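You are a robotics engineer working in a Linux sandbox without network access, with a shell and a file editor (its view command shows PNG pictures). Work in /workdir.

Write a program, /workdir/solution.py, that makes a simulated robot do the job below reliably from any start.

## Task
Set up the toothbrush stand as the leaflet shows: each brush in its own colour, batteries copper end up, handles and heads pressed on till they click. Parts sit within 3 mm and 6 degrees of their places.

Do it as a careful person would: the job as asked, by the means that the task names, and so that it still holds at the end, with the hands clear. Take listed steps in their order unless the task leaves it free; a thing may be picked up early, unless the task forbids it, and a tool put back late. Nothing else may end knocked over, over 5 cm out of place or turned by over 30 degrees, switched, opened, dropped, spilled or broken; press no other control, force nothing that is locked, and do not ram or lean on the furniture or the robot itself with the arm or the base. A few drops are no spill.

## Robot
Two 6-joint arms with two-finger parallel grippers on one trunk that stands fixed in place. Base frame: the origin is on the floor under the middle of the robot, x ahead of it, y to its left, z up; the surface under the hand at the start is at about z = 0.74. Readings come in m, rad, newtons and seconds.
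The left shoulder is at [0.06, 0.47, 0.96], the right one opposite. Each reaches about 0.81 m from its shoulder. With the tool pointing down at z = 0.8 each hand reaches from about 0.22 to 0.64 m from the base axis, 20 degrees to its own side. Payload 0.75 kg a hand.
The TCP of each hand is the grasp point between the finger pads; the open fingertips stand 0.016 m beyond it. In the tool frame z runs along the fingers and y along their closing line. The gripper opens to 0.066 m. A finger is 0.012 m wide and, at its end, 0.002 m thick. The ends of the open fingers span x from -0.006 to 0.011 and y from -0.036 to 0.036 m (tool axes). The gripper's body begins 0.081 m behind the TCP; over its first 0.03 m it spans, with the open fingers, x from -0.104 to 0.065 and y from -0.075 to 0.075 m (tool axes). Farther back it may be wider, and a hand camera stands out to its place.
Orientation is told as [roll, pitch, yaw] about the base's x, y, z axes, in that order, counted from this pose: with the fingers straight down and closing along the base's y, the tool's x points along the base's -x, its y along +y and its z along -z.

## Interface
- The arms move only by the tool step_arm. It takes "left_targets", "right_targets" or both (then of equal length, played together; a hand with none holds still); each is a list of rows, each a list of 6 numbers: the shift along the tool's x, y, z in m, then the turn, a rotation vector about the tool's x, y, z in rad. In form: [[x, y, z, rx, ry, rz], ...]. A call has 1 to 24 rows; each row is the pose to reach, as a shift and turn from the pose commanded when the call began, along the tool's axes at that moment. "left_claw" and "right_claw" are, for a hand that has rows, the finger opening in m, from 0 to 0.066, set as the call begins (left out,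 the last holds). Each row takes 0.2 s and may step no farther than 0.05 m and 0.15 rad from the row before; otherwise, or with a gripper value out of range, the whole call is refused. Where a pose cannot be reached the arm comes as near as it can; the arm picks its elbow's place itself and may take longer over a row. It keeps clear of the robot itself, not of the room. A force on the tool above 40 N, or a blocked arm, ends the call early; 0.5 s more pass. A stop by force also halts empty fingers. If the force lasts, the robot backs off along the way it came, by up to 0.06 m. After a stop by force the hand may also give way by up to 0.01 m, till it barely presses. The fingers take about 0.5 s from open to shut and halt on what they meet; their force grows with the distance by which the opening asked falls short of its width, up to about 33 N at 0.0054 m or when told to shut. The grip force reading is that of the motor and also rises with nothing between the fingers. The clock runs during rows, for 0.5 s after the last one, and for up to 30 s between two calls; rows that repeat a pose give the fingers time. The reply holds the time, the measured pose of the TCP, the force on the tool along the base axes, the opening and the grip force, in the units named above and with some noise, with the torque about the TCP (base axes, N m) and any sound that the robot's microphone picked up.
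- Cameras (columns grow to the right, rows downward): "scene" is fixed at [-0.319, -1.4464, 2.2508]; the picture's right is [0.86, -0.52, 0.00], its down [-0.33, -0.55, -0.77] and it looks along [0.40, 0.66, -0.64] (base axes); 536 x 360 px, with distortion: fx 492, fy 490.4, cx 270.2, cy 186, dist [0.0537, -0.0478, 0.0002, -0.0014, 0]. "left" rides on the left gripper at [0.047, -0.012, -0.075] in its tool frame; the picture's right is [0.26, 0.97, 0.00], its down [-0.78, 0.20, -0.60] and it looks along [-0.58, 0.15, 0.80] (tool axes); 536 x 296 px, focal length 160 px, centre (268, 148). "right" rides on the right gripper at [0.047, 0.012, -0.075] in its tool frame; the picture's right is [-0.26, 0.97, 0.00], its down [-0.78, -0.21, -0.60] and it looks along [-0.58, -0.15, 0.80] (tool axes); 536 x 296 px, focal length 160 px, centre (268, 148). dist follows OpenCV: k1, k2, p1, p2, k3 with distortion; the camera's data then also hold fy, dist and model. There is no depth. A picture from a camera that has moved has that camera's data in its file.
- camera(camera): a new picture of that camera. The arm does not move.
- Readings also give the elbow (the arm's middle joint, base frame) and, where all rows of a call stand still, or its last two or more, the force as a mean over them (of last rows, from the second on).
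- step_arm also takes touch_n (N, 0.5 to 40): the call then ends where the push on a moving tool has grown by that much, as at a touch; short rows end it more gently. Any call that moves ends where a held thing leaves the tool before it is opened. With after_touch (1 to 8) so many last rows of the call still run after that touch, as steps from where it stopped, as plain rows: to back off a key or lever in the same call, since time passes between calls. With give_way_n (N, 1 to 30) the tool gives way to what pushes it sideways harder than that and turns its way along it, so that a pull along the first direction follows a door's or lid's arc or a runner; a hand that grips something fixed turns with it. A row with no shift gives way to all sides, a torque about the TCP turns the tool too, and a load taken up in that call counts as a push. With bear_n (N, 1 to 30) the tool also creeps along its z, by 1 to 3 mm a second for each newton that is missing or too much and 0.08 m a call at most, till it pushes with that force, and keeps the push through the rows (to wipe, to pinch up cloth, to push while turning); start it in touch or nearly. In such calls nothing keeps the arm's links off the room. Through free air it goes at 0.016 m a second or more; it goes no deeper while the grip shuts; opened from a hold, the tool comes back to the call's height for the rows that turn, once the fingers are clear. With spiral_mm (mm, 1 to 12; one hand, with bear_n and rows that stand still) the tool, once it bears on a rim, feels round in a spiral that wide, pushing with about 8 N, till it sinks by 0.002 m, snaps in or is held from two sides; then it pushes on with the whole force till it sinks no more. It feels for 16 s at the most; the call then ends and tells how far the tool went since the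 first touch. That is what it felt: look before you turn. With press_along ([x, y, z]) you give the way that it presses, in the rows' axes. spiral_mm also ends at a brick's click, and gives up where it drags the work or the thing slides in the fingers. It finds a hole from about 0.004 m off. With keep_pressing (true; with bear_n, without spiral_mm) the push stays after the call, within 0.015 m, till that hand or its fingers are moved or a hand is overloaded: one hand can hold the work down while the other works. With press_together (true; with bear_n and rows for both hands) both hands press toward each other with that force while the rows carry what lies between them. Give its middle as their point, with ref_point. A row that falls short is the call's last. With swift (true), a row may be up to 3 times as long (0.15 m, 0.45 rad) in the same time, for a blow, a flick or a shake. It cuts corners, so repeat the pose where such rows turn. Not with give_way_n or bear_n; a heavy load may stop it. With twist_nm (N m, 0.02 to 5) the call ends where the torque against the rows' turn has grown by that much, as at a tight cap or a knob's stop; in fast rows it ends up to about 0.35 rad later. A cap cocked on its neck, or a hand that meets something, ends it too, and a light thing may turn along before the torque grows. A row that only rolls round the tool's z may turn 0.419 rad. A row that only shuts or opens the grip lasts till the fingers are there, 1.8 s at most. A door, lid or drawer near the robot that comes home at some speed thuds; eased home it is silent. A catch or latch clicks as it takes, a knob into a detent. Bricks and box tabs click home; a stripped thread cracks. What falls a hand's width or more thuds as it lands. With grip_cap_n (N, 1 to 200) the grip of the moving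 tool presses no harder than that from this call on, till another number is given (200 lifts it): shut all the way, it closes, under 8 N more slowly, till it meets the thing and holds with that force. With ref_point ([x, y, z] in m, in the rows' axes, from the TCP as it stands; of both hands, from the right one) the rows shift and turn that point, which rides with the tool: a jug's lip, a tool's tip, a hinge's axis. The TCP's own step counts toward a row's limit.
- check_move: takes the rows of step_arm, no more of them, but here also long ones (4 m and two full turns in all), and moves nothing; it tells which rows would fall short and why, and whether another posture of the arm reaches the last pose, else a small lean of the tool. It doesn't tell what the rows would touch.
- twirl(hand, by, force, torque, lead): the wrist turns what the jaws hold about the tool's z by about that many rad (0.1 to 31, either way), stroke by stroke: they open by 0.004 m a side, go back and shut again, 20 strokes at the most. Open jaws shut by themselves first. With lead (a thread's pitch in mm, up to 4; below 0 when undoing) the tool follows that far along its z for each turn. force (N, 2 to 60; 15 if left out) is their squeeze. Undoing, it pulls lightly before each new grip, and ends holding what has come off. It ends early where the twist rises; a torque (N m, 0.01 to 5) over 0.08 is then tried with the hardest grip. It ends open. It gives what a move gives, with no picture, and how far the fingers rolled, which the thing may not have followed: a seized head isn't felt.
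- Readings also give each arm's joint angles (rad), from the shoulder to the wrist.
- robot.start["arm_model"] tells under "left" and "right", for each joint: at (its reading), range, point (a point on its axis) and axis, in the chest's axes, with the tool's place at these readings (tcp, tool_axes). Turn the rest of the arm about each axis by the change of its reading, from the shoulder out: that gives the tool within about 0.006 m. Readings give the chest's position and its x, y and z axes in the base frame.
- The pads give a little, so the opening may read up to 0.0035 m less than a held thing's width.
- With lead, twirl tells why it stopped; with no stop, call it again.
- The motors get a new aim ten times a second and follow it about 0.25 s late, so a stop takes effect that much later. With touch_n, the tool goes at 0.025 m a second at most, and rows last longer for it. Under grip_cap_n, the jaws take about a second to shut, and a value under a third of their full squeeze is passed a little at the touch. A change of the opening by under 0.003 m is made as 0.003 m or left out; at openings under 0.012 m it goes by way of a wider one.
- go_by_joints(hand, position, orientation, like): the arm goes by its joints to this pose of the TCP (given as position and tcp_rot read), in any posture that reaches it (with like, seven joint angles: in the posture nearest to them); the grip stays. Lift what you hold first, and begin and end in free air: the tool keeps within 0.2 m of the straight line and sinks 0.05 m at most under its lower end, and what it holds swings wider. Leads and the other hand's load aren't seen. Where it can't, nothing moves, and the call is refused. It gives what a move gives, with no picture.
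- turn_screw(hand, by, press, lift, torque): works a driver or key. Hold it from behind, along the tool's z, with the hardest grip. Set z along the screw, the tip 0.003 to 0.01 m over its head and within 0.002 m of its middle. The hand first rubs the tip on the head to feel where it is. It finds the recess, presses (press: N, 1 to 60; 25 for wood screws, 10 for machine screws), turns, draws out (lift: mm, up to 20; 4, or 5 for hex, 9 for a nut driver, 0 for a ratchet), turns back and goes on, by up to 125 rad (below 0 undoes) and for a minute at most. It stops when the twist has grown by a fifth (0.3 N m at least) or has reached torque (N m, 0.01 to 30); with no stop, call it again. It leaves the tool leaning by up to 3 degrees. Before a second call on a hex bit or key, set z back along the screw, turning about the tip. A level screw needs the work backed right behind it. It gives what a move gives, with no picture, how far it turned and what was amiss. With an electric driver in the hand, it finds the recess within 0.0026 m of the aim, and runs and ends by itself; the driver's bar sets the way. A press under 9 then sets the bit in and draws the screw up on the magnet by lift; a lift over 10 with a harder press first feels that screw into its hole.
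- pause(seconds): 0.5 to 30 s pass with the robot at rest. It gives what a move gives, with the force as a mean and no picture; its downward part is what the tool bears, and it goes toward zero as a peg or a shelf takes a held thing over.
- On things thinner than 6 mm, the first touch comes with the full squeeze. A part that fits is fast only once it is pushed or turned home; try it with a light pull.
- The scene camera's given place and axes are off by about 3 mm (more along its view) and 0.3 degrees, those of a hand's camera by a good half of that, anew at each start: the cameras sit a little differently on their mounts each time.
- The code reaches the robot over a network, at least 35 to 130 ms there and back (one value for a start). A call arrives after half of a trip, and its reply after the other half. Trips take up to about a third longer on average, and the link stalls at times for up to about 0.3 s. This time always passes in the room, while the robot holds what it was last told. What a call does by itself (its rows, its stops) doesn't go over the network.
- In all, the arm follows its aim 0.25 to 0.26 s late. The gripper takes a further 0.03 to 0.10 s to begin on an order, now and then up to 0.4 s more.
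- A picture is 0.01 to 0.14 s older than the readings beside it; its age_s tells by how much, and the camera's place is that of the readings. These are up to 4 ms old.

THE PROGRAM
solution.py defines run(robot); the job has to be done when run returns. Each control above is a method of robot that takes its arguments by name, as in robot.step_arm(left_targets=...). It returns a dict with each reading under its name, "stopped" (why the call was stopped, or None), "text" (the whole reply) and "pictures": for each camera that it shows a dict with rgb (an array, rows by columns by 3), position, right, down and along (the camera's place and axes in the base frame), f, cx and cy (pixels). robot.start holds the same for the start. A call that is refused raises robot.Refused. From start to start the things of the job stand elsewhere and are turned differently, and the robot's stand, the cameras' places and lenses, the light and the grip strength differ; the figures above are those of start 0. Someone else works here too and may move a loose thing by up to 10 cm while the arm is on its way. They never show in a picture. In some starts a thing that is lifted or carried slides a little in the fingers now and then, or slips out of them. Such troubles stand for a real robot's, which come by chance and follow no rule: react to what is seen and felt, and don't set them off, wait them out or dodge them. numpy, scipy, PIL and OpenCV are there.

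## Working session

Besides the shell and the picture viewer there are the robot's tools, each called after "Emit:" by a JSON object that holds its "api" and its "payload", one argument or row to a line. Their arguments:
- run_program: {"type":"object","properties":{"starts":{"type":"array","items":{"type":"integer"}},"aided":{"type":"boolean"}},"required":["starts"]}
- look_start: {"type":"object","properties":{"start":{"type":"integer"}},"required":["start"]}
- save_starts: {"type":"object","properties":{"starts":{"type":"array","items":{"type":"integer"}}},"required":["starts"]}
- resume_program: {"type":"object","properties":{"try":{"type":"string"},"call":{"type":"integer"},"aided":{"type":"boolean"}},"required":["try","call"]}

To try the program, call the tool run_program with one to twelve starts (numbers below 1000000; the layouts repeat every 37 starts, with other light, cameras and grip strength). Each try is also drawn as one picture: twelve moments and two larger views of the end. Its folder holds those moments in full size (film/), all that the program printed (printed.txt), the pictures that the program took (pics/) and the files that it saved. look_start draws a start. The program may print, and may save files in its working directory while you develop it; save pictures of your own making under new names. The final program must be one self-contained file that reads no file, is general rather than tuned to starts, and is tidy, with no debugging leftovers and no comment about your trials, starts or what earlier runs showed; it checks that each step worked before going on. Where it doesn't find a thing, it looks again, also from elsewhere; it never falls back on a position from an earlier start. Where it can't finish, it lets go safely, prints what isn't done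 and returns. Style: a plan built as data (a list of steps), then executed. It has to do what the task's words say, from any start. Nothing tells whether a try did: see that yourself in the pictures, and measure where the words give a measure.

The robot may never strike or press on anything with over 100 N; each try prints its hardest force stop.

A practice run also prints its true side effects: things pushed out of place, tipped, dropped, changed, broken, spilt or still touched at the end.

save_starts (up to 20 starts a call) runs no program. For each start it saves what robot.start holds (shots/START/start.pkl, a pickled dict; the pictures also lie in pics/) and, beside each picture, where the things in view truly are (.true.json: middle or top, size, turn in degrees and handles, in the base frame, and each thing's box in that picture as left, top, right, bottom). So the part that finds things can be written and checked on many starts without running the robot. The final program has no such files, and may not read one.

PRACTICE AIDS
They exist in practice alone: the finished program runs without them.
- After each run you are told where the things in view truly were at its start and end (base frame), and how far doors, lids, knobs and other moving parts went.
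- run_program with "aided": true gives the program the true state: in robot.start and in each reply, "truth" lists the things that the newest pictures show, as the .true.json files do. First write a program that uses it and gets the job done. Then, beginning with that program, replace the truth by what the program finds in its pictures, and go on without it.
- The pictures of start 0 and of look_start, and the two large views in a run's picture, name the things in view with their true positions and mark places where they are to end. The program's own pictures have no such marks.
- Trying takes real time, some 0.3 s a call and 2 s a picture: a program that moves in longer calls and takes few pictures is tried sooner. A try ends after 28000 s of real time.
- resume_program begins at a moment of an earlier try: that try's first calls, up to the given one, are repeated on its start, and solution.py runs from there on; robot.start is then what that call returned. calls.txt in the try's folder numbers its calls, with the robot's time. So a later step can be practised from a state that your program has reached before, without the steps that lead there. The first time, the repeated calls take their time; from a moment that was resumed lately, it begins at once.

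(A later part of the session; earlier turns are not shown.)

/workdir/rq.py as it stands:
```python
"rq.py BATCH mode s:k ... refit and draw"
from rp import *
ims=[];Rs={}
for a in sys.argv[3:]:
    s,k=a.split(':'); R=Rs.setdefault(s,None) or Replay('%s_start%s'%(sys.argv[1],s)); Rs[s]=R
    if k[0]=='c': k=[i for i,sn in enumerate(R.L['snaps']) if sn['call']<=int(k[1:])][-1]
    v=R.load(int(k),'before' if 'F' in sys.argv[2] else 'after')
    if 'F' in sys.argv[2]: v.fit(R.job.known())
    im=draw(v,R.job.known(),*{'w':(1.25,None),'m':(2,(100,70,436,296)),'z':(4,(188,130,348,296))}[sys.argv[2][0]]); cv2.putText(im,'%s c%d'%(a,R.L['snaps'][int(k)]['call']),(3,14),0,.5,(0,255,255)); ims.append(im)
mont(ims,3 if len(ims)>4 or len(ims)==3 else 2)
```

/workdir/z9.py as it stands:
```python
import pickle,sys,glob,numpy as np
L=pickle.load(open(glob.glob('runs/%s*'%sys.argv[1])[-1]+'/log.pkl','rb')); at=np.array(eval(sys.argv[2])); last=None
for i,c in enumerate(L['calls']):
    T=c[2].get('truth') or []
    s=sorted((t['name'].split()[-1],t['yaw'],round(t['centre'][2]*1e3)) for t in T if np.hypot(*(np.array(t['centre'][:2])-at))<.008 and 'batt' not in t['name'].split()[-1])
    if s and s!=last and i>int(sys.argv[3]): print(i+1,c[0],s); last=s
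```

```bash
cd /workdir; awk '/== survey left/,/TROUBLE/' runs/033_start94/notes.txt | cut -c1-150 | head -40; echo; awk '/== fit handle yellow/,/== fit head blue/' runs/033_start99/notes.txt | cut -c1-140 | grep -v 'expect\| over \|approach miss'; python3 z9.py 033_start99 "(0.315,-0.089)" 440
```

```text
24 == survey left
29 found beaker 0.78 [0.708, 0.49, 0.748] False
29 found timer 0.65 [0.732, 0.384, 0.748] False
29 found blue cup 0.81 [0.624, 0.384, 0.748] False
29 found pink cup 0.81 [0.594, 0.511, 0.748] False
29 found green cup 0.61 [0.642, 0.321, 0.748] False
29 found yellow cup 0.76 [0.609, 0.447, 0.748] False
29 found battery 0.33 [0.512, -0.007, 0.748] False
29 found battery 0.33 [0.512, -0.007, 0.748] False
29 found battery 0.33 [0.512, -0.007, 0.748] False
29 found battery 0.33 [0.512, -0.007, 0.748] False
31 found battery 0.37 [0.546, 0.3, 0.748] False
31 found battery 0.37 [0.546, 0.3, 0.748] False
31 found battery 0.37 [0.546, 0.3, 0.748] False
31 found battery 0.37 [0.546, 0.3, 0.748] False
33 found battery 0.39 [0.549, 0.303, 0.748] False
33 found battery 0.37 [0.533, 0.363, 0.748] False
33 found battery 0.37 [0.533, 0.363, 0.748] False
33 found battery 0.37 [0.533, 0.363, 0.748] False
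35 found battery 0.37 [0.533, 0.36, 0.748] False
35 found battery 0.37 [0.533, 0.36, 0.748] False
35 found battery 0.37 [0.533, 0.36, 0.748] False
37 found battery 0.41 [0.533, 0.363, 0.748] False
37 found battery 0.38 [0.515, 0.423, 0.748] False
37 found battery 0.38 [0.515, 0.423, 0.748] False
39 found battery 0.41 [0.515, 0.423, 0.748] False
39 found battery 0.36 [0.5, 0.484, 0.748] False
39 TROUBLE not to be seen: battery

465 == fit handle yellow
465 grip yellow handle [0.423, 0.0, 0.0, 0.0]
472 gap 0.024 31.8
475 slip 0.87007827 0.0 0
475 front yellow handle 0.854 0.0
475 held [2.5, 0.2, 51.5] -0.438 0.754
477 slip 0.67105746 0.0 0
477    snap 164 poor: yellow handle 0.44/292
477 front yellow handle 0.86 1.0
477 held [2.4, 0.4, 51.3] -0.688 0.441
481 slip 0.83070964 0.0 0
481    snap 165 poor: yellow handle 0.38/274
481 front yellow handle 0.859 1.0
481 held [2.3, 0.4, 51.2] -0.946 0.378
481 hover [1.4, 2.2, 26.4] 0.378
482 down [0.1, -0.4, 14.7] [0.0, 0.0, 0.0]
483 down [-0.0, -0.4, 1.9] [0.0, 0.0, 0.0]
484 slip 0.779555 0.0 0
484    snap 166 poor: yellow handle 0.38/251
484 front yellow handle 0.859 1.0
484 held [2.2, 0.5, 51.1] -1.127 0.382
484 square 0.846
486 push 4 [0.5, -0.1, 1.0] [-5.5, -9.1, 8.3] 
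487 HEARD snap
487 push 8 [0.422, -0.558, -0.036] [3.7, 7.0, 18.6] snap
490 placed yellow handle [-38.4, -96.5, 48.5] 0.382
490 == fit head blue
442 camera [('cup', -96.0, 777)]
483 step_arm [('cup', -96.0, 778)]
485 step_arm [('cup', -96.0, 777)]
488 step_arm [('cup', -96.0, 778)]
489 step_arm [('cup', -96.0, 777)]
587 step_arm [('cup', -82.0, 778)]
589 step_arm [('cup', -82.0, 777)]
592 step_arm [('cup', -82.0, 778)]
593 step_arm [('cup', -82.0, 777)]
```

```bash
cd /workdir && python3 rq.py 033 w 94:c27 94:c29 94:c31 94:c33
```

```text
(no output)
```

View /workdir/v/a.png

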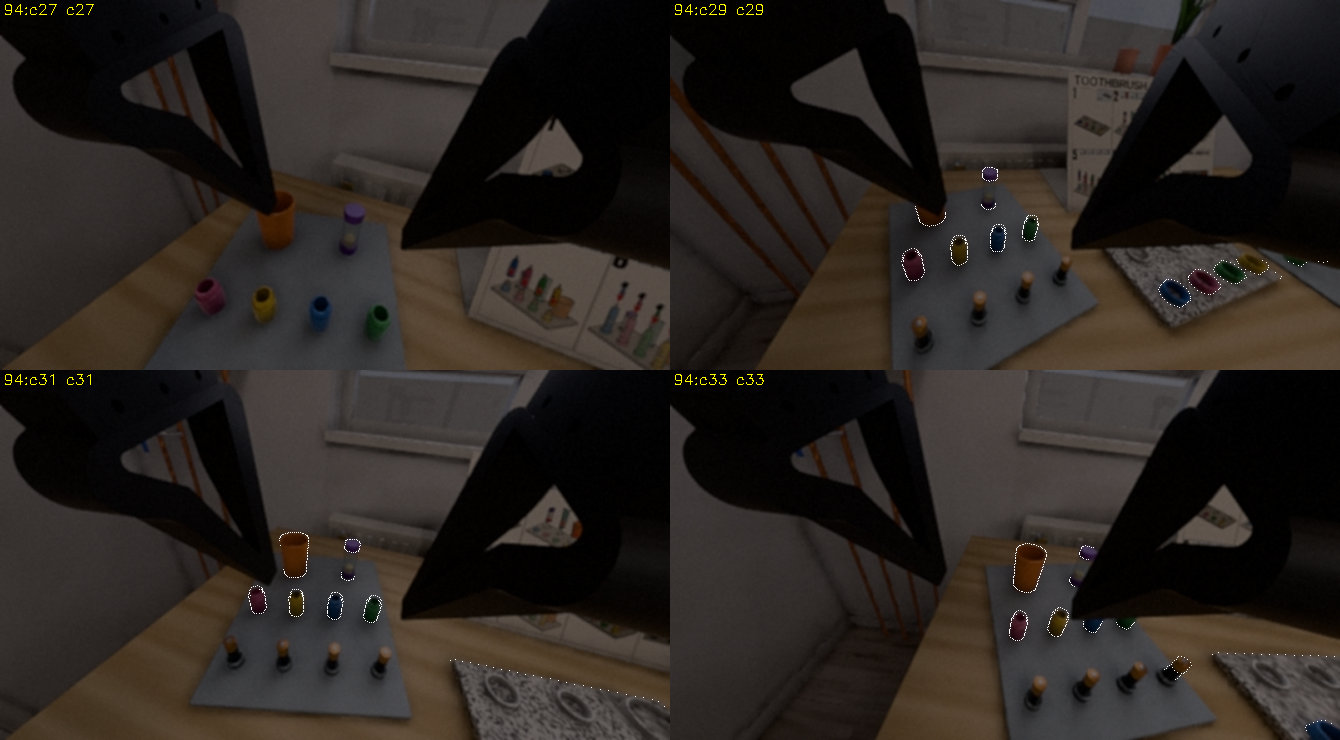

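```bash
cd /workdir && ls && wc -l src/* && cat build.sh && cat src/e_see.py
```

```text
b1.py
build.sh
c1.py
c2.py
dev.py
e1.py
e2.py
ed.py
h1.py
j.py
k1.py
k2.py
kin0.py
m1.py
mont.py
n.sh
old
p1.py
p2.py
pics
rp.py
rq.py
runs
s1.py
s2.py
shots
solution.py
src
start0
t1.py
t2.py
t3.py
t4.py
topview.py
tr.py
u1.py
u10.py
u11.py
u2.py
u3.py
u4.py
u5.py
u6.py
u7.py
u8.py
u9.py
up.py
v
x_run.py
y1.py
y2.py
y3.py
y4.py
y5.py
y6.py
y7.py
y8.py
y9.py
z1.py
z10.py
z2.py
z3.py
z4.py
z5.py
z6.py
z7.py
z8.py
z9.py
   58 src/a_head.py
  114 src/b_shapes.py
   97 src/c_belief.py
  210 src/d_arm.py
  200 src/e_see.py
  146 src/f_find.py
  107 src/g_plan.py
  670 src/h_job.py
 1602 total
#!/bin/bash
# ./build.sh final | ./build.sh [RESUME] [STOP_AT] [ONLY]
cd /workdir
if [ "$1" = final ]; then cat src/*.py | grep -v '  #D$' > solution.py; else cat src/*.py dev.py > solution.py; echo "RESUME, STOP_AT, ONLY = ${1:-None}, ${2:-None}, ${3:-None}" >> solution.py; fi
python3 -c "import ast;ast.parse(open('solution.py').read())" && wc -l solution.py


# ---------------------------------------------------------------- seeing

# hue, half width of the hue and least saturation
HUES = {"blue": (210, 25, 0.35), "pink": (338, 22, 0.24), "green": (125, 32, 0.22), "yellow": (52, 13, 0.35),
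        "orange": (24, 13, 0.55), "purple": (268, 30, 0.2), "teal": (165, 23, 0.22), "copper": (34, 12, 0.45)}
WOOD = (38, 0.66)  # the table's hue and its greatest saturation
CHROMA = np.eye(3) - 0.98 / 3
FINGER = np.array([(x, y, z) for z, xs, ys in ((16, (-2, 9.5), (0, 2)), (-68, (-18, 35), (0, 24)))
                   for x in xs for y in ys]) * MM


def sample(image, uv):
    uv = uv.astype("f4")
    return cv2.remap(image, uv[..., 0], uv[..., 1], cv2.INTER_LINEAR, borderMode=cv2.BORDER_REPLICATE)


class View:
    """A picture from a hand camera."""

    def __init__(self, arm, picture):
        self.arm, self.picture, self.f = arm, picture, picture["f"]
        self.centre = np.array([picture["cx"], picture["cy"]]) - 0.5
        self.size = np.array(picture["rgb"].shape[1::-1])
        self.balance()
        self.aim()
        p, R = arm.pose()
        self.fingers = np.zeros(self.size[::-1], np.uint8)
        for side in (1, -1):
            self.fill(self.fingers, p + (FINGER + [0, arm.gap / 2, 0]) * [1, side, 1] @ R.T, 1)

    def balance(self):
        self.rgb = (self.picture["rgb"] / 255 * self.arm.gain).astype("f4")
        self.hsv, self.maps = cv2.cvtColor(self.rgb, cv2.COLOR_RGB2HSV), {}

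    def aim(self):
        self.p, self.R = self.arm.camera.pose()

    def project(self, points):
        d = (points - self.p) @ self.R
        return d[..., :2] / np.maximum(d[..., 2:], 1e-3) * self.f + self.centre

    def rays(self, uv):
        return np.c_[(uv - self.centre) / self.f, np.ones(len(uv))] @ self.R.T

    def inside(self, uv, border=3):
        return ((uv > border) & (uv < self.size - 1 - border)).all(-1)

    def fill(self, image, points, value):
        corners = (np.clip(self.project(points), -2e3, 2e3) * 16).astype("i4")
        cv2.fillConvexPoly(image, cv2.convexHull(corners), value, shift=4)

    def like(self, colour):
        """For each pixel, how much it is of that colour or look."""
        if colour not in self.maps:
            hue, saturation, value = self.hsv.transpose(2, 0, 1)
            if colour in ("grey", "white"):
                like = ramp(0.3 - saturation, 0.1)
            elif colour == "speckle":
                rough = cv2.blur(abs(value - cv2.blur(value, (7, 7))), (7, 7)) / (cv2.blur(value, (7, 7)) + 0.1)
                like = self.like("grey") * ramp(rough - 0.04, 0.02) * ramp(value - 0.2, 0.1)
            elif colour == "edge":
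                shade = np.log(self.rgb + 0.05)
                like = np.sqrt(np.hypot(cv2.Sobel(shade, -1, 1, 0), cv2.Sobel(shade, -1, 0, 1)).max(2))
            elif colour == "pale":
                like = self.rgb.min(2)
            elif colour == "black":
                like = ramp(0.25 - value, 0.08)
            else:
                middle, width, least = HUES[colour]
                like = ramp(width - abs((hue - middle + 180) % 360 - 180), 4) * ramp(saturation * value - 0.06, 0.03)
                like *= ramp(saturation - least, 0.35 if colour == "copper" else 0.1)
                if colour in ("yellow", "orange"):
                    like *= ramp(abs(hue - WOOD[0]) / 4 + (saturation - WOOD[1]) / 0.2 - 1, 0.6)
            self.maps[colour] = like.astype("f4")
        return self.maps[colour]

    def paint(self, bodies):
        """The pieces in view from far to near, and a picture of their numbers."""
        layers = [(0, None, Lathe("black", [(0, 0), (0, 1)]), None, None)]  # the fingers
        for body in bodies:
            p, R = body.pose()
            for piece in body.pieces:
                offset = p + R @ piece.middle - self.p
                if piece.colour == "grey":
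                    layers.append((9, body, piece, p, R))
                elif offset @ self.R[:, 2] > 0.03 and self.inside(self.project(offset + self.p), -80):
                    between = body.parent is self.arm and piece.hulls[..., 1].max() < self.arm.gap / 2 + 4 * MM
                    layers.append((norm(offset) - between, body, piece, p, R))
        layers = [layer[1:] for layer in sorted(layers, key=lambda layer: -layer[0])]
        numbers = np.full(self.size[::-1], -1, np.int16)
        for k, (body, piece, p, R) in enumerate(layers):
            if body is None:
                numbers[self.fingers > 0] = k
                continue
            for hull in p + piece.hulls @ R.T:
                if ((hull - self.p) @ self.R[:, 2]).max() > 0.01:
                    self.fill(numbers, hull, k)
        return layers, numbers, np.array([piece.colour for _, piece, _, _ in layers] + [""])

    def outlines(self, bodies):
        """The visible outline of each piece: points on its body, their pixels and their normals there."""
        layers, numbers, colours = self.paint(bodies)
        for k, (body, piece, p, R) in enumerate(layers):
            if body is None or piece.colour == "plain":
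                continue
            step = (4 if piece.colour == "grey" else 1.5) * norm(p + R @ piece.middle - self.p) / self.f
            points, normals = piece.outline((self.p - p) @ R, step)
            uv, normals = self.project(p + points @ R.T), unit((normals @ R.T @ self.R)[:, :2])
            keep = self.inside(uv, 4) & (points[:, 2] > (5.1 * MM if piece.colour == "grey" else body.sunk))
            points, uv, normals = points[keep], uv[keep], normals[keep]
            outer, inner = (numbers[tuple(np.rint(uv + t * normals).astype(int).T[::-1])] for t in (2.5, -1))
            keep = (outer < k) & (colours[outer] != piece.colour) & ((inner <= k) | (colours[inner] == piece.colour))
            if keep.sum() > 2:
                yield body, piece, points[keep], uv[keep], normals[keep]

    def cover(self, body, bodies):
        """How much of a body's place in the picture has the body's colours."""
        layers, numbers, colours = self.paint(bodies)
        likes = [self.like(colours[k])[numbers == k] for k, layer in enumerate(layers)
                 if layer[0] is body and colours[k] != "plain"]
        return float(np.concatenate(likes + [np.zeros(10)]).mean())

    def edges(self, colour, uv, normals, reach):
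        """How far out along each normal the colour ends, and whether it does so clearly."""
        t, rows = np.arange(-reach - 4, reach + 4.01, 0.5), np.arange(len(uv))
        across = uv[:, None] + t[:, None] * normals[:, None]
        total, j = np.cumsum(sample(self.like(colour), across), 1), np.arange(8, len(t) - 8)
        drop = (total[:, j - 1] - total[:, j - 6] - total[:, j + 5] + total[:, j]) / 5
        k = j[np.argmax(drop - 0.15 * abs(t[j]) / reach, 1)]
        clear = drop[rows, k - 8] > 0.3
        if reach > 3:
            return t[k], clear
        rgb = sample(self.rgb, across)
        change = (rgb[rows, k - 4] - rgb[rows, k + 4]) @ (np.eye(3) if colour == "black" else CHROMA)
        slope = cv2.GaussianBlur(-np.gradient(np.einsum("ntc,nc->nt", rgb, unit(change)), axis=1), (5, 1), 1.0)
        k = k - 3 + np.argmax(slope[rows[:, None], k[:, None] + np.arange(-3, 4)], 1)
        a, b, c = (slope[rows, k + i] for i in (-1, 0, 1))
        finer = 0.5 * (a - c) / np.minimum(a - 2 * b + c, -1e-9)
        return t[k] + 0.5 * finer, clear & (abs(finer) <= 0.6) & (b > 0.008)

    def marks(self, bodies, ignore, reach):
        """For each body and piece: outline points, where the picture has them, normals, and which are clear."""
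        marks = {}
        for body, piece, points, uv, normals in self.outlines(bodies):
            if body not in ignore:
                out, clear = self.edges(piece.colour, uv, normals, reach)
                marks.setdefault(body, []).append((piece, points, uv + out[:, None] * normals, normals, clear))
        return marks

    def fit(self, bodies, ignore=(), guide=None):
        """Update the belief so that the bodies' outlines lie on the picture's edges; rate each body.

        A guide, made of rough marks, brings the outlines near first.
        """
        belief = self.arm.belief
        self.aim()
        prior, moved = np.linalg.inv(belief.cov), np.zeros(len(belief.cov))
        for reach in (200, 7, 7, 4, 2, 2) if guide else (7, 4, 2, 2):
            marks = guide if reach == 200 else self.marks(bodies, ignore, reach)
            camera = self.arm.camera.twist()
            twists = {body: body.twist() - camera for body in marks}
            for scale in (0.6 * reach, 0.35 * reach):
                H, g = prior.copy(), -prior @ moved
                for body, twist in twists.items():
                    h, b = self.evidence(body, marks[body], scale)
                    H += twist.T @ h @ twist
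                    g += twist.T @ b
                step = np.linalg.solve(H, g)
                belief.shift(step)
                moved += step
                self.aim()
        belief.cov = np.linalg.inv(H)
        belief.cov = (belief.cov + belief.cov.T) / 2
        for body in bodies:
            if body not in marks and body not in ignore:
                body.match, body.shown = 0.0, 0

    def evidence(self, body, marks, scale):
        """What a body's edges tell about its twist relative to the camera."""
        (p, R), H, g, hits = body.pose(), np.zeros((6, 6)), np.zeros(6), []
        for piece, points, uv, normals, clear in marks:
            points = p + points @ R.T
            d = (points - self.p) @ self.R
            miss = ((uv - self.project(points)) * normals).sum(1)
            G = np.c_[normals, -(normals * d[:, :2]).sum(1) / d[:, 2]] * self.f / d[:, 2:] @ self.R.T
            # Two more unknowns: the piece looks swollen, and its glossy flanks fade into the background.
            pixel = d[:, 2].mean() / self.f
            flank = (1 - (unit(self.project(points + R[:, 2] * MM) - self.project(points)) * normals).sum(1) ** 2) ** 4
            J = np.c_[G, np.cross(points, G), np.ones(len(G)), flank]
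            weight = clear / (1 + (miss / scale) ** 2) ** 2 * 2.0 / (1 + len(G) / 60)
            h, b = J.T @ (J * weight[:, None]), J.T @ (weight * miss)
            k = h[:6, 6:] @ np.linalg.inv(h[6:, 6:] + np.diag([0.25 ** -2, (0.5 * MM / pixel) ** -2]))
            H += h[:6, :6] - k @ h[6:, :6]
            g += b[:6] - k @ b[6:]
            hits += zip(clear / (1 + (miss / (1.2 + 0.6 * MM / pixel * flank)) ** 4), 1.4 - flank)
        hits, weights = np.transpose(hits)
        body.match, body.shown = hits @ weights / weights.sum(), len(hits)
        return H, g
```

```bash
cd /workdir && cat src/a_head.py src/b_shapes.py
```

```text
from collections import namedtuple
from itertools import product

import cv2
import numpy as np
from scipy.spatial.transform import Rotation
from scipy.stats import rankdata

MM = 0.001
DEG = np.pi / 180
UP = np.array([0.0, 0.0, 1.0])
FLAT = np.array([1.0, 1.0, 0.0])
PAD = np.array([4, 0, 6]) * MM  # the middle of the pads' ends, in tool axes


class Trouble(Exception):
    """A step did not work."""


def turn(vector):
    return cv2.Rodrigues(np.asarray(vector, float))[0]


def turn_of(R):
    return Rotation.from_matrix(R).as_rotvec()


def spin(angle):
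    return turn(UP * angle)


def unit(v):
    return v / (np.linalg.norm(v, axis=-1, keepdims=True) + 1e-12)


def norm(v):
    return float(np.linalg.norm(v))


def wrap(angle):
    return (angle + np.pi) % (2 * np.pi) - np.pi


def ramp(x, width):
    return np.clip(x / width * 0.5 + 0.5, 0, 1)


def bearing(v):
    return float(np.arctan2(v[1], v[0]))


def skew(v):
    return np.array([[0, -v[2], v[1]], [v[2], 0, -v[0]], [-v[1], v[0], 0]])


def spread(shift, angle):
    """Six standard deviations from shifts in mm and turns in degrees."""
    return np.r_[np.broadcast_to(shift, 3) * MM, np.broadcast_to(angle, 3) * DEG]


# ---------------------------------------------------------------- shapes (given in mm)

class Lathe:
    """A turned piece of one colour: radius against height."""

    def __init__(self, colour, profile, at=(0, 0, 0)):
        self.colour, self.profile, self.at = colour, np.array(profile) * MM, np.array(at) * MM
        a = np.linspace(0, 2 * np.pi, 24, endpoint=False)
        rings = [self.at + np.c_[r * np.cos(a), r * np.sin(a), z + 0 * a] for r, z in self.profile]
        self.hulls = np.array([np.vstack(pair) for pair in zip(rings, rings[1:])])
        self.middle = self.hulls.mean((0, 1))

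    def radius(self, z):
        return np.interp(z, self.profile[:, 1], self.profile[:, 0])

    def outline(self, eye, step):
        """Points of the outline as seen from `eye`, and their outward normals."""
        eye = eye - self.at
        far, toward = np.hypot(*eye[:2]), bearing(eye)
        P = np.vstack([[0, self.profile[0, 1]], self.profile, [0, self.profile[-1, 1]]])
        runs = np.diff(P, axis=0)
        faces = unit(np.c_[runs[:, 1], -runs[:, 0]])
        rows = []
        for start, run, n in zip(P, runs, faces):
            cosine = (start[0] + n[1] / n[0] * (start[1] - eye[2])) / far if n[0] > 1e-3 else 1
            if abs(cosine) < 1:
                k = max(1, round(norm(run) / step))
                along = start + np.outer((np.arange(k) + 0.5) / k, run)
                for a in toward + np.arccos(cosine), toward - np.arccos(cosine):
                    rows.append(np.c_[along, np.tile([*n, a], (k, 1))])
        for (r, z), m, n in zip(P[1:], faces, faces[1:]):
            if m[0] * n[1] > m[1] * n[0]:
                a = np.linspace(0, 2 * np.pi, max(8, int(2 * np.pi * r / step)), endpoint=False)
                sight = np.c_[far * np.cos(a - toward) - r, eye[2] - z + 0 * a]
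                normal = unit(np.outer(abs(sight @ n), m) + np.outer(abs(sight @ m), n))
                rows.append(np.c_[r + 0 * a, z + 0 * a, normal, a][(sight @ m) * (sight @ n) < 0])
        r, z, nr, nz, a = np.vstack(rows).T
        return np.c_[r * np.cos(a), r * np.sin(a), z] + self.at, np.c_[nr * np.cos(a), nr * np.sin(a), nz]


class Block:
    """A convex stack of rectangles of one colour: half depth, half width and height of each."""

    def __init__(self, colour, levels, at=(0, 0, 0)):
        self.colour, self.at = colour, np.array(at) * MM
        corners = [(i * x, j * y, z) for x, y, z in levels for i in (1, -1) for j in (1, -1)]
        self.hulls = np.array([corners]) * MM + self.at
        self.middle = self.hulls.mean((0, 1))

    def radius(self, z):
        return 0 * z + 0.8 * self.hulls[..., 1].max()

    def outline(self, eye, step):
        corners = self.hulls[0]
        rays, ahead = corners - eye, unit(self.middle - eye)
        across = unit(np.cross(ahead, [0.3, 0.5, 0.8]))
        flat = np.c_[rays @ across, rays @ np.cross(ahead, across)] / (rays @ ahead)[:, None]
        order = cv2.convexHull((flat * 1e3).astype("f4"), returnPoints=False)[:, 0]
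        points, normals = [], []
        for i, j in zip(order, np.roll(order, 1)):
            k = max(1, int(norm(corners[i] - corners[j]) / step))
            n = unit(np.cross(rays[i], rays[j]))
            points.append(corners[i] + np.outer((np.arange(k) + 0.5) / k, corners[j] - corners[i]))
            normals.append(np.tile(-np.sign(n @ ahead) * n, (k, 1)))
        return np.vstack(points), np.vstack(normals)


# ---------------------------------------------------------------- the kit

TABLE, TRAY, SLAB = 0.74, 8 * MM, 16 * MM
RINGS = {"blue": (-38, 97.5), "pink": (-38, 32.5), "green": (-38, -32.5), "yellow": (-38, -97.5)}
REAR_RINGS = {"timer": (32, 90), "tube": (32, 5), "beaker": (30, -88)}
SIZES = {"timer": (85, 15), "tube": (125, 14), "beaker": (81, 28), "cup": (43, 12.5), "battery": (50, 7),
         "handle": (104, 12.5), "head": (75, 7)}  # height and radius


def pieces_of(kind, colour):
    """What a thing looks like. Its origin is under its middle and its front faces -x.

    Plain pieces only hide what is behind them.
    """
    return {
        "stand": [Block("grey", [(68, 135, 5), (68, 135, 13.5), (65.5, 132.5, 16)])]
        + [Lathe(c, [(15.8, 16), (15.8, 31)], (*at, 0)) for c, at in RINGS.items()],
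        "timer": [Lathe("purple", [(15, 0), (15, 12.5)]), Lathe("plain", [(13.5, 12.5), (13.5, 72)]),
                  Lathe("purple", [(15, 72), (15, 85)])],
        "tube": [Lathe("teal", [(12.4, 0), (13.4, 1.5), (13.9, 40), (14, 50.7)]), Lathe("white", [(13.9, 50.7), (14, 52.5)]),
                 Lathe("plain", [(14.2, 52.5), (14.6, 75)]), Block("teal", [(1.5, 20.5, 119), (1, 20.5, 125)])],
        "beaker": [Lathe("orange", [(24, 0), (28.1, 81)])],
        "cup": [Lathe(colour, [(12, 0), (12.4, 33), (9.8, 33), (9.8, 43)])],
        "battery": [Lathe("black", [(7, 0), (7, 33.8)]), Lathe("copper", [(7, 33.8), (7, 49)])],
        "handle": [Lathe(colour, [(12.2, 0), (12.3, 54), (11.5, 72), (9.1, 85.5)])],
        "head": [Lathe(colour, [(6.8, 0), (6.9, 16), (6, 26), (4.1, 36), (3.1, 46), (3.2, 55)]),
                 Block(colour, [(2.2, 5.1, 56), (2.2, 5.1, 75)]),
                 Block("plain", [(4.5, 4.6, 56.5), (4.5, 4.6, 73)], (-6.8, 0, 0))],
    }[kind]


def front_of(kind):
    """What tells which way a part faces: points, their normals if it is round there, and the patterns that they show."""
    if kind == "head":  # the ends of the tufts, the middle rows tinted
        y, z = np.mgrid[-3.5:3.6:0.5, 57.6:73.6:0.48].reshape(2, -1)
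        off = np.hypot((y + 1.5) % 3 - 1.5, (z - 56.85) % 2.9 - 1.45)
        pale = ramp(1.25 - off, 0.25) * np.where(abs(z - 65.55) < 2.9, 0.45, 1)
        return np.c_[0 * y - 11.3, y, z] * MM, None, {"pale": pale, "edge": ramp(off - 0.9, 0.5)}
    if kind == "handle":  # the button
        y, z = np.mgrid[-8:8.1:0.8, 39:55:1.1].reshape(2, -1)
        normals = np.c_[-np.cos(y / 12.8), np.sin(y / 12.8), 0 * y]
        pale = ramp(1 - np.hypot(y / 4.8, (z - 46.3) / 5.2), 0.1)
        return (normals * 12.8 + np.outer(z, UP)) * MM, normals, {"pale": pale}
    x, y = np.mgrid[-6:6.1:0.5, -19:19.1:2].reshape(2, -1)  # the tube's crimp
    return np.c_[x, y, 0 * x + 122.5] * MM, None, {"teal": ramp(2 - abs(x), 0.5)}
```

```bash
cd /workdir && cat src/f_find.py
```

```text
# ---------------------------------------------------------------- finding

GRID = np.stack(np.meshgrid(np.linspace(0.17, 0.9, 244), np.linspace(-0.62, 0.7, 440), 0), -1).reshape(-1, 3)


def seen_share(view, image, points):
    """An image's value at points of the room, and which of them the view shows."""
    uv = view.project(points).reshape(len(points), -1, 2)
    shown = view.inside(uv, 0) & (sample(view.fingers, uv) == 0)
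    return sample(image, uv) * shown, shown


def search_stand(view):
    """The stand's likeliest pose in one view, as (score, place, axes)."""
    soft = {c: cv2.GaussianBlur(cv2.morphologyEx(view.like(c), cv2.MORPH_CLOSE, np.ones((13, 13))), (0, 0), 3)
            for c in RINGS}
    rings = {c: np.array([*at, 26]) * MM for c, at in RINGS.items()}
    slab = np.array([(x, y, 17) for x in (-60, 5, 55) for y in (-125, -65, 0, 65, 125)]) * MM
    best = (0, None, None)
    for anchor in "pink", "green":
        spots = GRID + UP * (TABLE + 26 * MM)
        values = seen_share(view, soft[anchor], spots.reshape(-1, 440, 3))[0].ravel()
        spots = spots[np.argsort(-values)[:1500]]
        for yaw in np.arange(-75, 76, 3) * DEG:
            for scale in 0.88, 1, 1.12:
                axes = spin(yaw) * [scale, scale, 1]
                origin = (spots - axes @ rings[anchor])[:, None]
                colours = sum(seen_share(view, soft[c], origin + axes @ rings[c])[0][:, 0] for c in RINGS) / 4
                speckle, shown = seen_share(view, view.like("speckle"), origin + slab @ axes.T)
                score = colours * speckle.sum(1) / (shown.sum(1) + 2)
                if score.max() > best[0]:
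                    best = (score.max(), origin[score.argmax(), 0], spin(yaw))
    return best


def stand_guide(view, stand, p, R):
    """Rough marks that lead the stand's outline to a pose found in this view."""
    points = np.repeat([piece.middle for piece in stand.pieces[1:]], 2, axis=0)
    normals = np.tile(np.eye(2), (4, 1))
    return {stand: [(stand.pieces[0], points, view.project(p + points @ R.T), normals, np.ones(8, bool))]}


def likeness(view, maps, body, feet, axes):
    """How well a view fits the body with its foot and axis so, and how much of it would show."""
    sight = feet + axes * body.height / 2 - view.p
    margin = 2.5 * np.linalg.norm(sight, axis=1, keepdims=True) / view.f + 1 * MM
    sight = unit(sight)
    side = unit(np.cross(axes, sight))
    along, steep = np.cross(sight, side), abs((axes * sight).sum(1, keepdims=True))
    score, count, whole = 0, 0, 0
    pieces = [piece for piece in body.pieces if piece.colour not in ("plain", "white")]
    for k, piece in enumerate(pieces):
        low, high = piece.hulls[..., 2].min(), piece.hulls[..., 2].max()
        levels = np.linspace(low + 2 * MM, high - 2 * MM, 2 + int((high - low) / 0.012))
        radii = piece.radius(levels)
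        inner = [feet + axes * z + side * r * u for z, r in zip(levels, radii) for u in (-0.55, 0, 0.55)]
        outer = [feet + axes * z + side * (r + margin) * u for z, r in zip(levels, radii) for u in (-1, 1)]
        ends = [(feet + axes * z + along * u * (r * steep + margin), feet + axes * z + along * u * (r * steep - margin))
                for z, r, u in ((low, radii[0], -1), (high, radii[-1], 1))]
        ends = ends[:1] * (k == 0) + ends[1:] * (k == len(pieces) - 1)
        inner, outer = inner + [end[1] for end in ends] * 2, outer + [end[0] for end in ends] * 2
        (a, shown), (b, clear) = (seen_share(view, maps[piece.colour], np.stack(x, 1)) for x in (inner, outer))
        score = score + (a.sum(1) - b.sum(1) * shown.sum(1) / np.maximum(clear.sum(1), 1) * 1.2)
        count, whole = count + shown.sum(1), whole + len(inner)
    return score / whole, count / whole


def search_part(views, part, others, level=TRAY, lying=False):
    """A part's likeliest pose on a level over the table, apart from the other things, as (score, foot, axis)."""
    main = max(part.pieces, key=lambda piece: np.ptp(piece.hulls[..., 2]) * (piece.colour in HUES))
    middles = GRID + UP * (TABLE + level + (part.radius if lying else main.middle[2]))
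    maps, votes = [], 0
    for view in views:
        _, numbers, colours = view.paint(others)
        maps.append({piece.colour: view.like(piece.colour)
                     * (1 - cv2.dilate((colours[numbers] == piece.colour).astype("f4"), np.ones((3, 3))))
                     for piece in part.pieces if piece.colour != "plain"})
        votes = votes + seen_share(view, maps[-1][main.colour], middles.reshape(-1, 440, 3))[0].ravel()
    middles = middles[np.argsort(-votes)[:min(2500, np.count_nonzero(votes > 0.3) + 1)]]
    best = (0, None, UP)
    for axis in [spin(a)[:, 0] for a in np.arange(0, 360, 10) * DEG] if lying else [UP]:
        feet, axes = middles - axis * main.middle[2], np.tile(axis, (len(middles), 1))
        scores, shown = np.sum([likeness(v, m, part, feet, axes) for v, m in zip(views, maps)], 0)
        scores = scores / (np.maximum(shown, 1) + 0.3) - 0.2 * lying * np.hypot(*(feet - part.p).T[:2])
        if scores.max() > best[0]:
            best = (scores.max(), feet[scores.argmax()], axis)
    return best


def correlation(values, pattern):
    return unit(values - values.mean(1, keepdims=True)) @ unit(pattern - pattern.mean())


def search_front(view, part):
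    """The turn about its axis that brings a part's front to where a view has it, as (score, turn)."""
    (p, R), (points, normals, patterns), best = part.pose(), front_of(part.kind), (0, 0)
    depths = (-1.5, 0, 1.5) if normals is None else (0,)
    shifts = np.array([[(x, 0, z)] for x in depths for z in np.arange(-2.5, 3, 0.5)]) * MM @ R.T
    for angle in np.arange(-75, 76) * DEG:
        axes, shown = R @ spin(angle), np.ones(len(points), bool)
        if normals is not None:
            shown = (unit(((view.p - p) @ axes - points) * FLAT) * normals).sum(1) > 0.68
        if shown.mean() > 0.35:
            uv = view.project(p + points[shown] @ axes.T + shifts)
            scores = np.mean([correlation(rankdata(sample(view.like(cue), uv), axis=1), pattern[shown])
                              for cue, pattern in patterns.items()], 0)
            best = max(best, (scores.max() * (1 - 0.12 * abs(angle)), angle))
    return best


class Imprint:
    """How a held part looked. It rides with the camera, so any change there is a slip in the fingers."""

    def __init__(self, view, part):
        layers, numbers, _ = view.paint([part])
        own = np.isin(numbers, [k for k, layer in enumerate(layers) if layer[0] is part]).astype("u1")
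        uv = np.argwhere(cv2.dilate(own, np.ones((5, 5))))[:, ::-1]
        uv, (foot, axes) = uv[::len(uv) // 2500 + 1], part.pose()
        eye, rays = (view.p - foot) @ axes, view.rays(uv) @ axes
        a, b = (rays[:, :2] ** 2).sum(1), -rays[:, :2] @ eye[:2]
        to_wall = (b - np.sqrt(np.maximum(b * b - a * (eye[:2] @ eye[:2] - part.radius ** 2), 0))) / a
        to_top = (part.height - eye[2]) / rays[:, 2] * (rays[:, 2] < 0)
        points = eye + rays * np.maximum(to_wall, to_top)[:, None]
        free = points[:, 2] > part.sunk
        self.points, self.values = points[free], sample(view.like("edge"), uv[None, free])[0]
        self.p, self.R, self.slipped = part.p, part.R, np.zeros(2)

    def follow(self, view, part):
        """Slide the part along its axis and swing it between the pads till it is as a new view has it."""
        (p, R), relief, slides, best = view.arm.pose(), view.like("edge"), np.arange(-8, 34, 0.5), (-np.inf,)
        for swing in range(-30, 31):
            T = R @ turn([0, swing * DEG, 0])
            feet = p + R @ PAD + (self.p - PAD - np.outer(slides * MM, self.R[:, 2])) @ T.T
            values = sample(relief, view.project(feet[:, None] + self.points @ (T @ self.R).T))
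            scores = correlation(values, self.values)
            scores -= 0.1 * (np.tanh(abs(slides) / 4) + np.tanh(abs(swing) / 4))
            k = scores.argmax()
            best = max(best, (scores[k], (slides[k], swing), feet[k], T @ self.R), key=lambda story: story[0])
        NOTE("slip", best[0], *best[1])  #D
        if norm(best[1] - self.slipped) > 0.9:
            self.slipped = np.array(best[1])
            slide, swing = 0.4 + 0.15 * abs(self.slipped)
            part.put(*best[2:], spread([0.5, 0.2, slide], [0.3, swing, 0.3]), view.arm, PAD)
        part.loosen(0.3)
```

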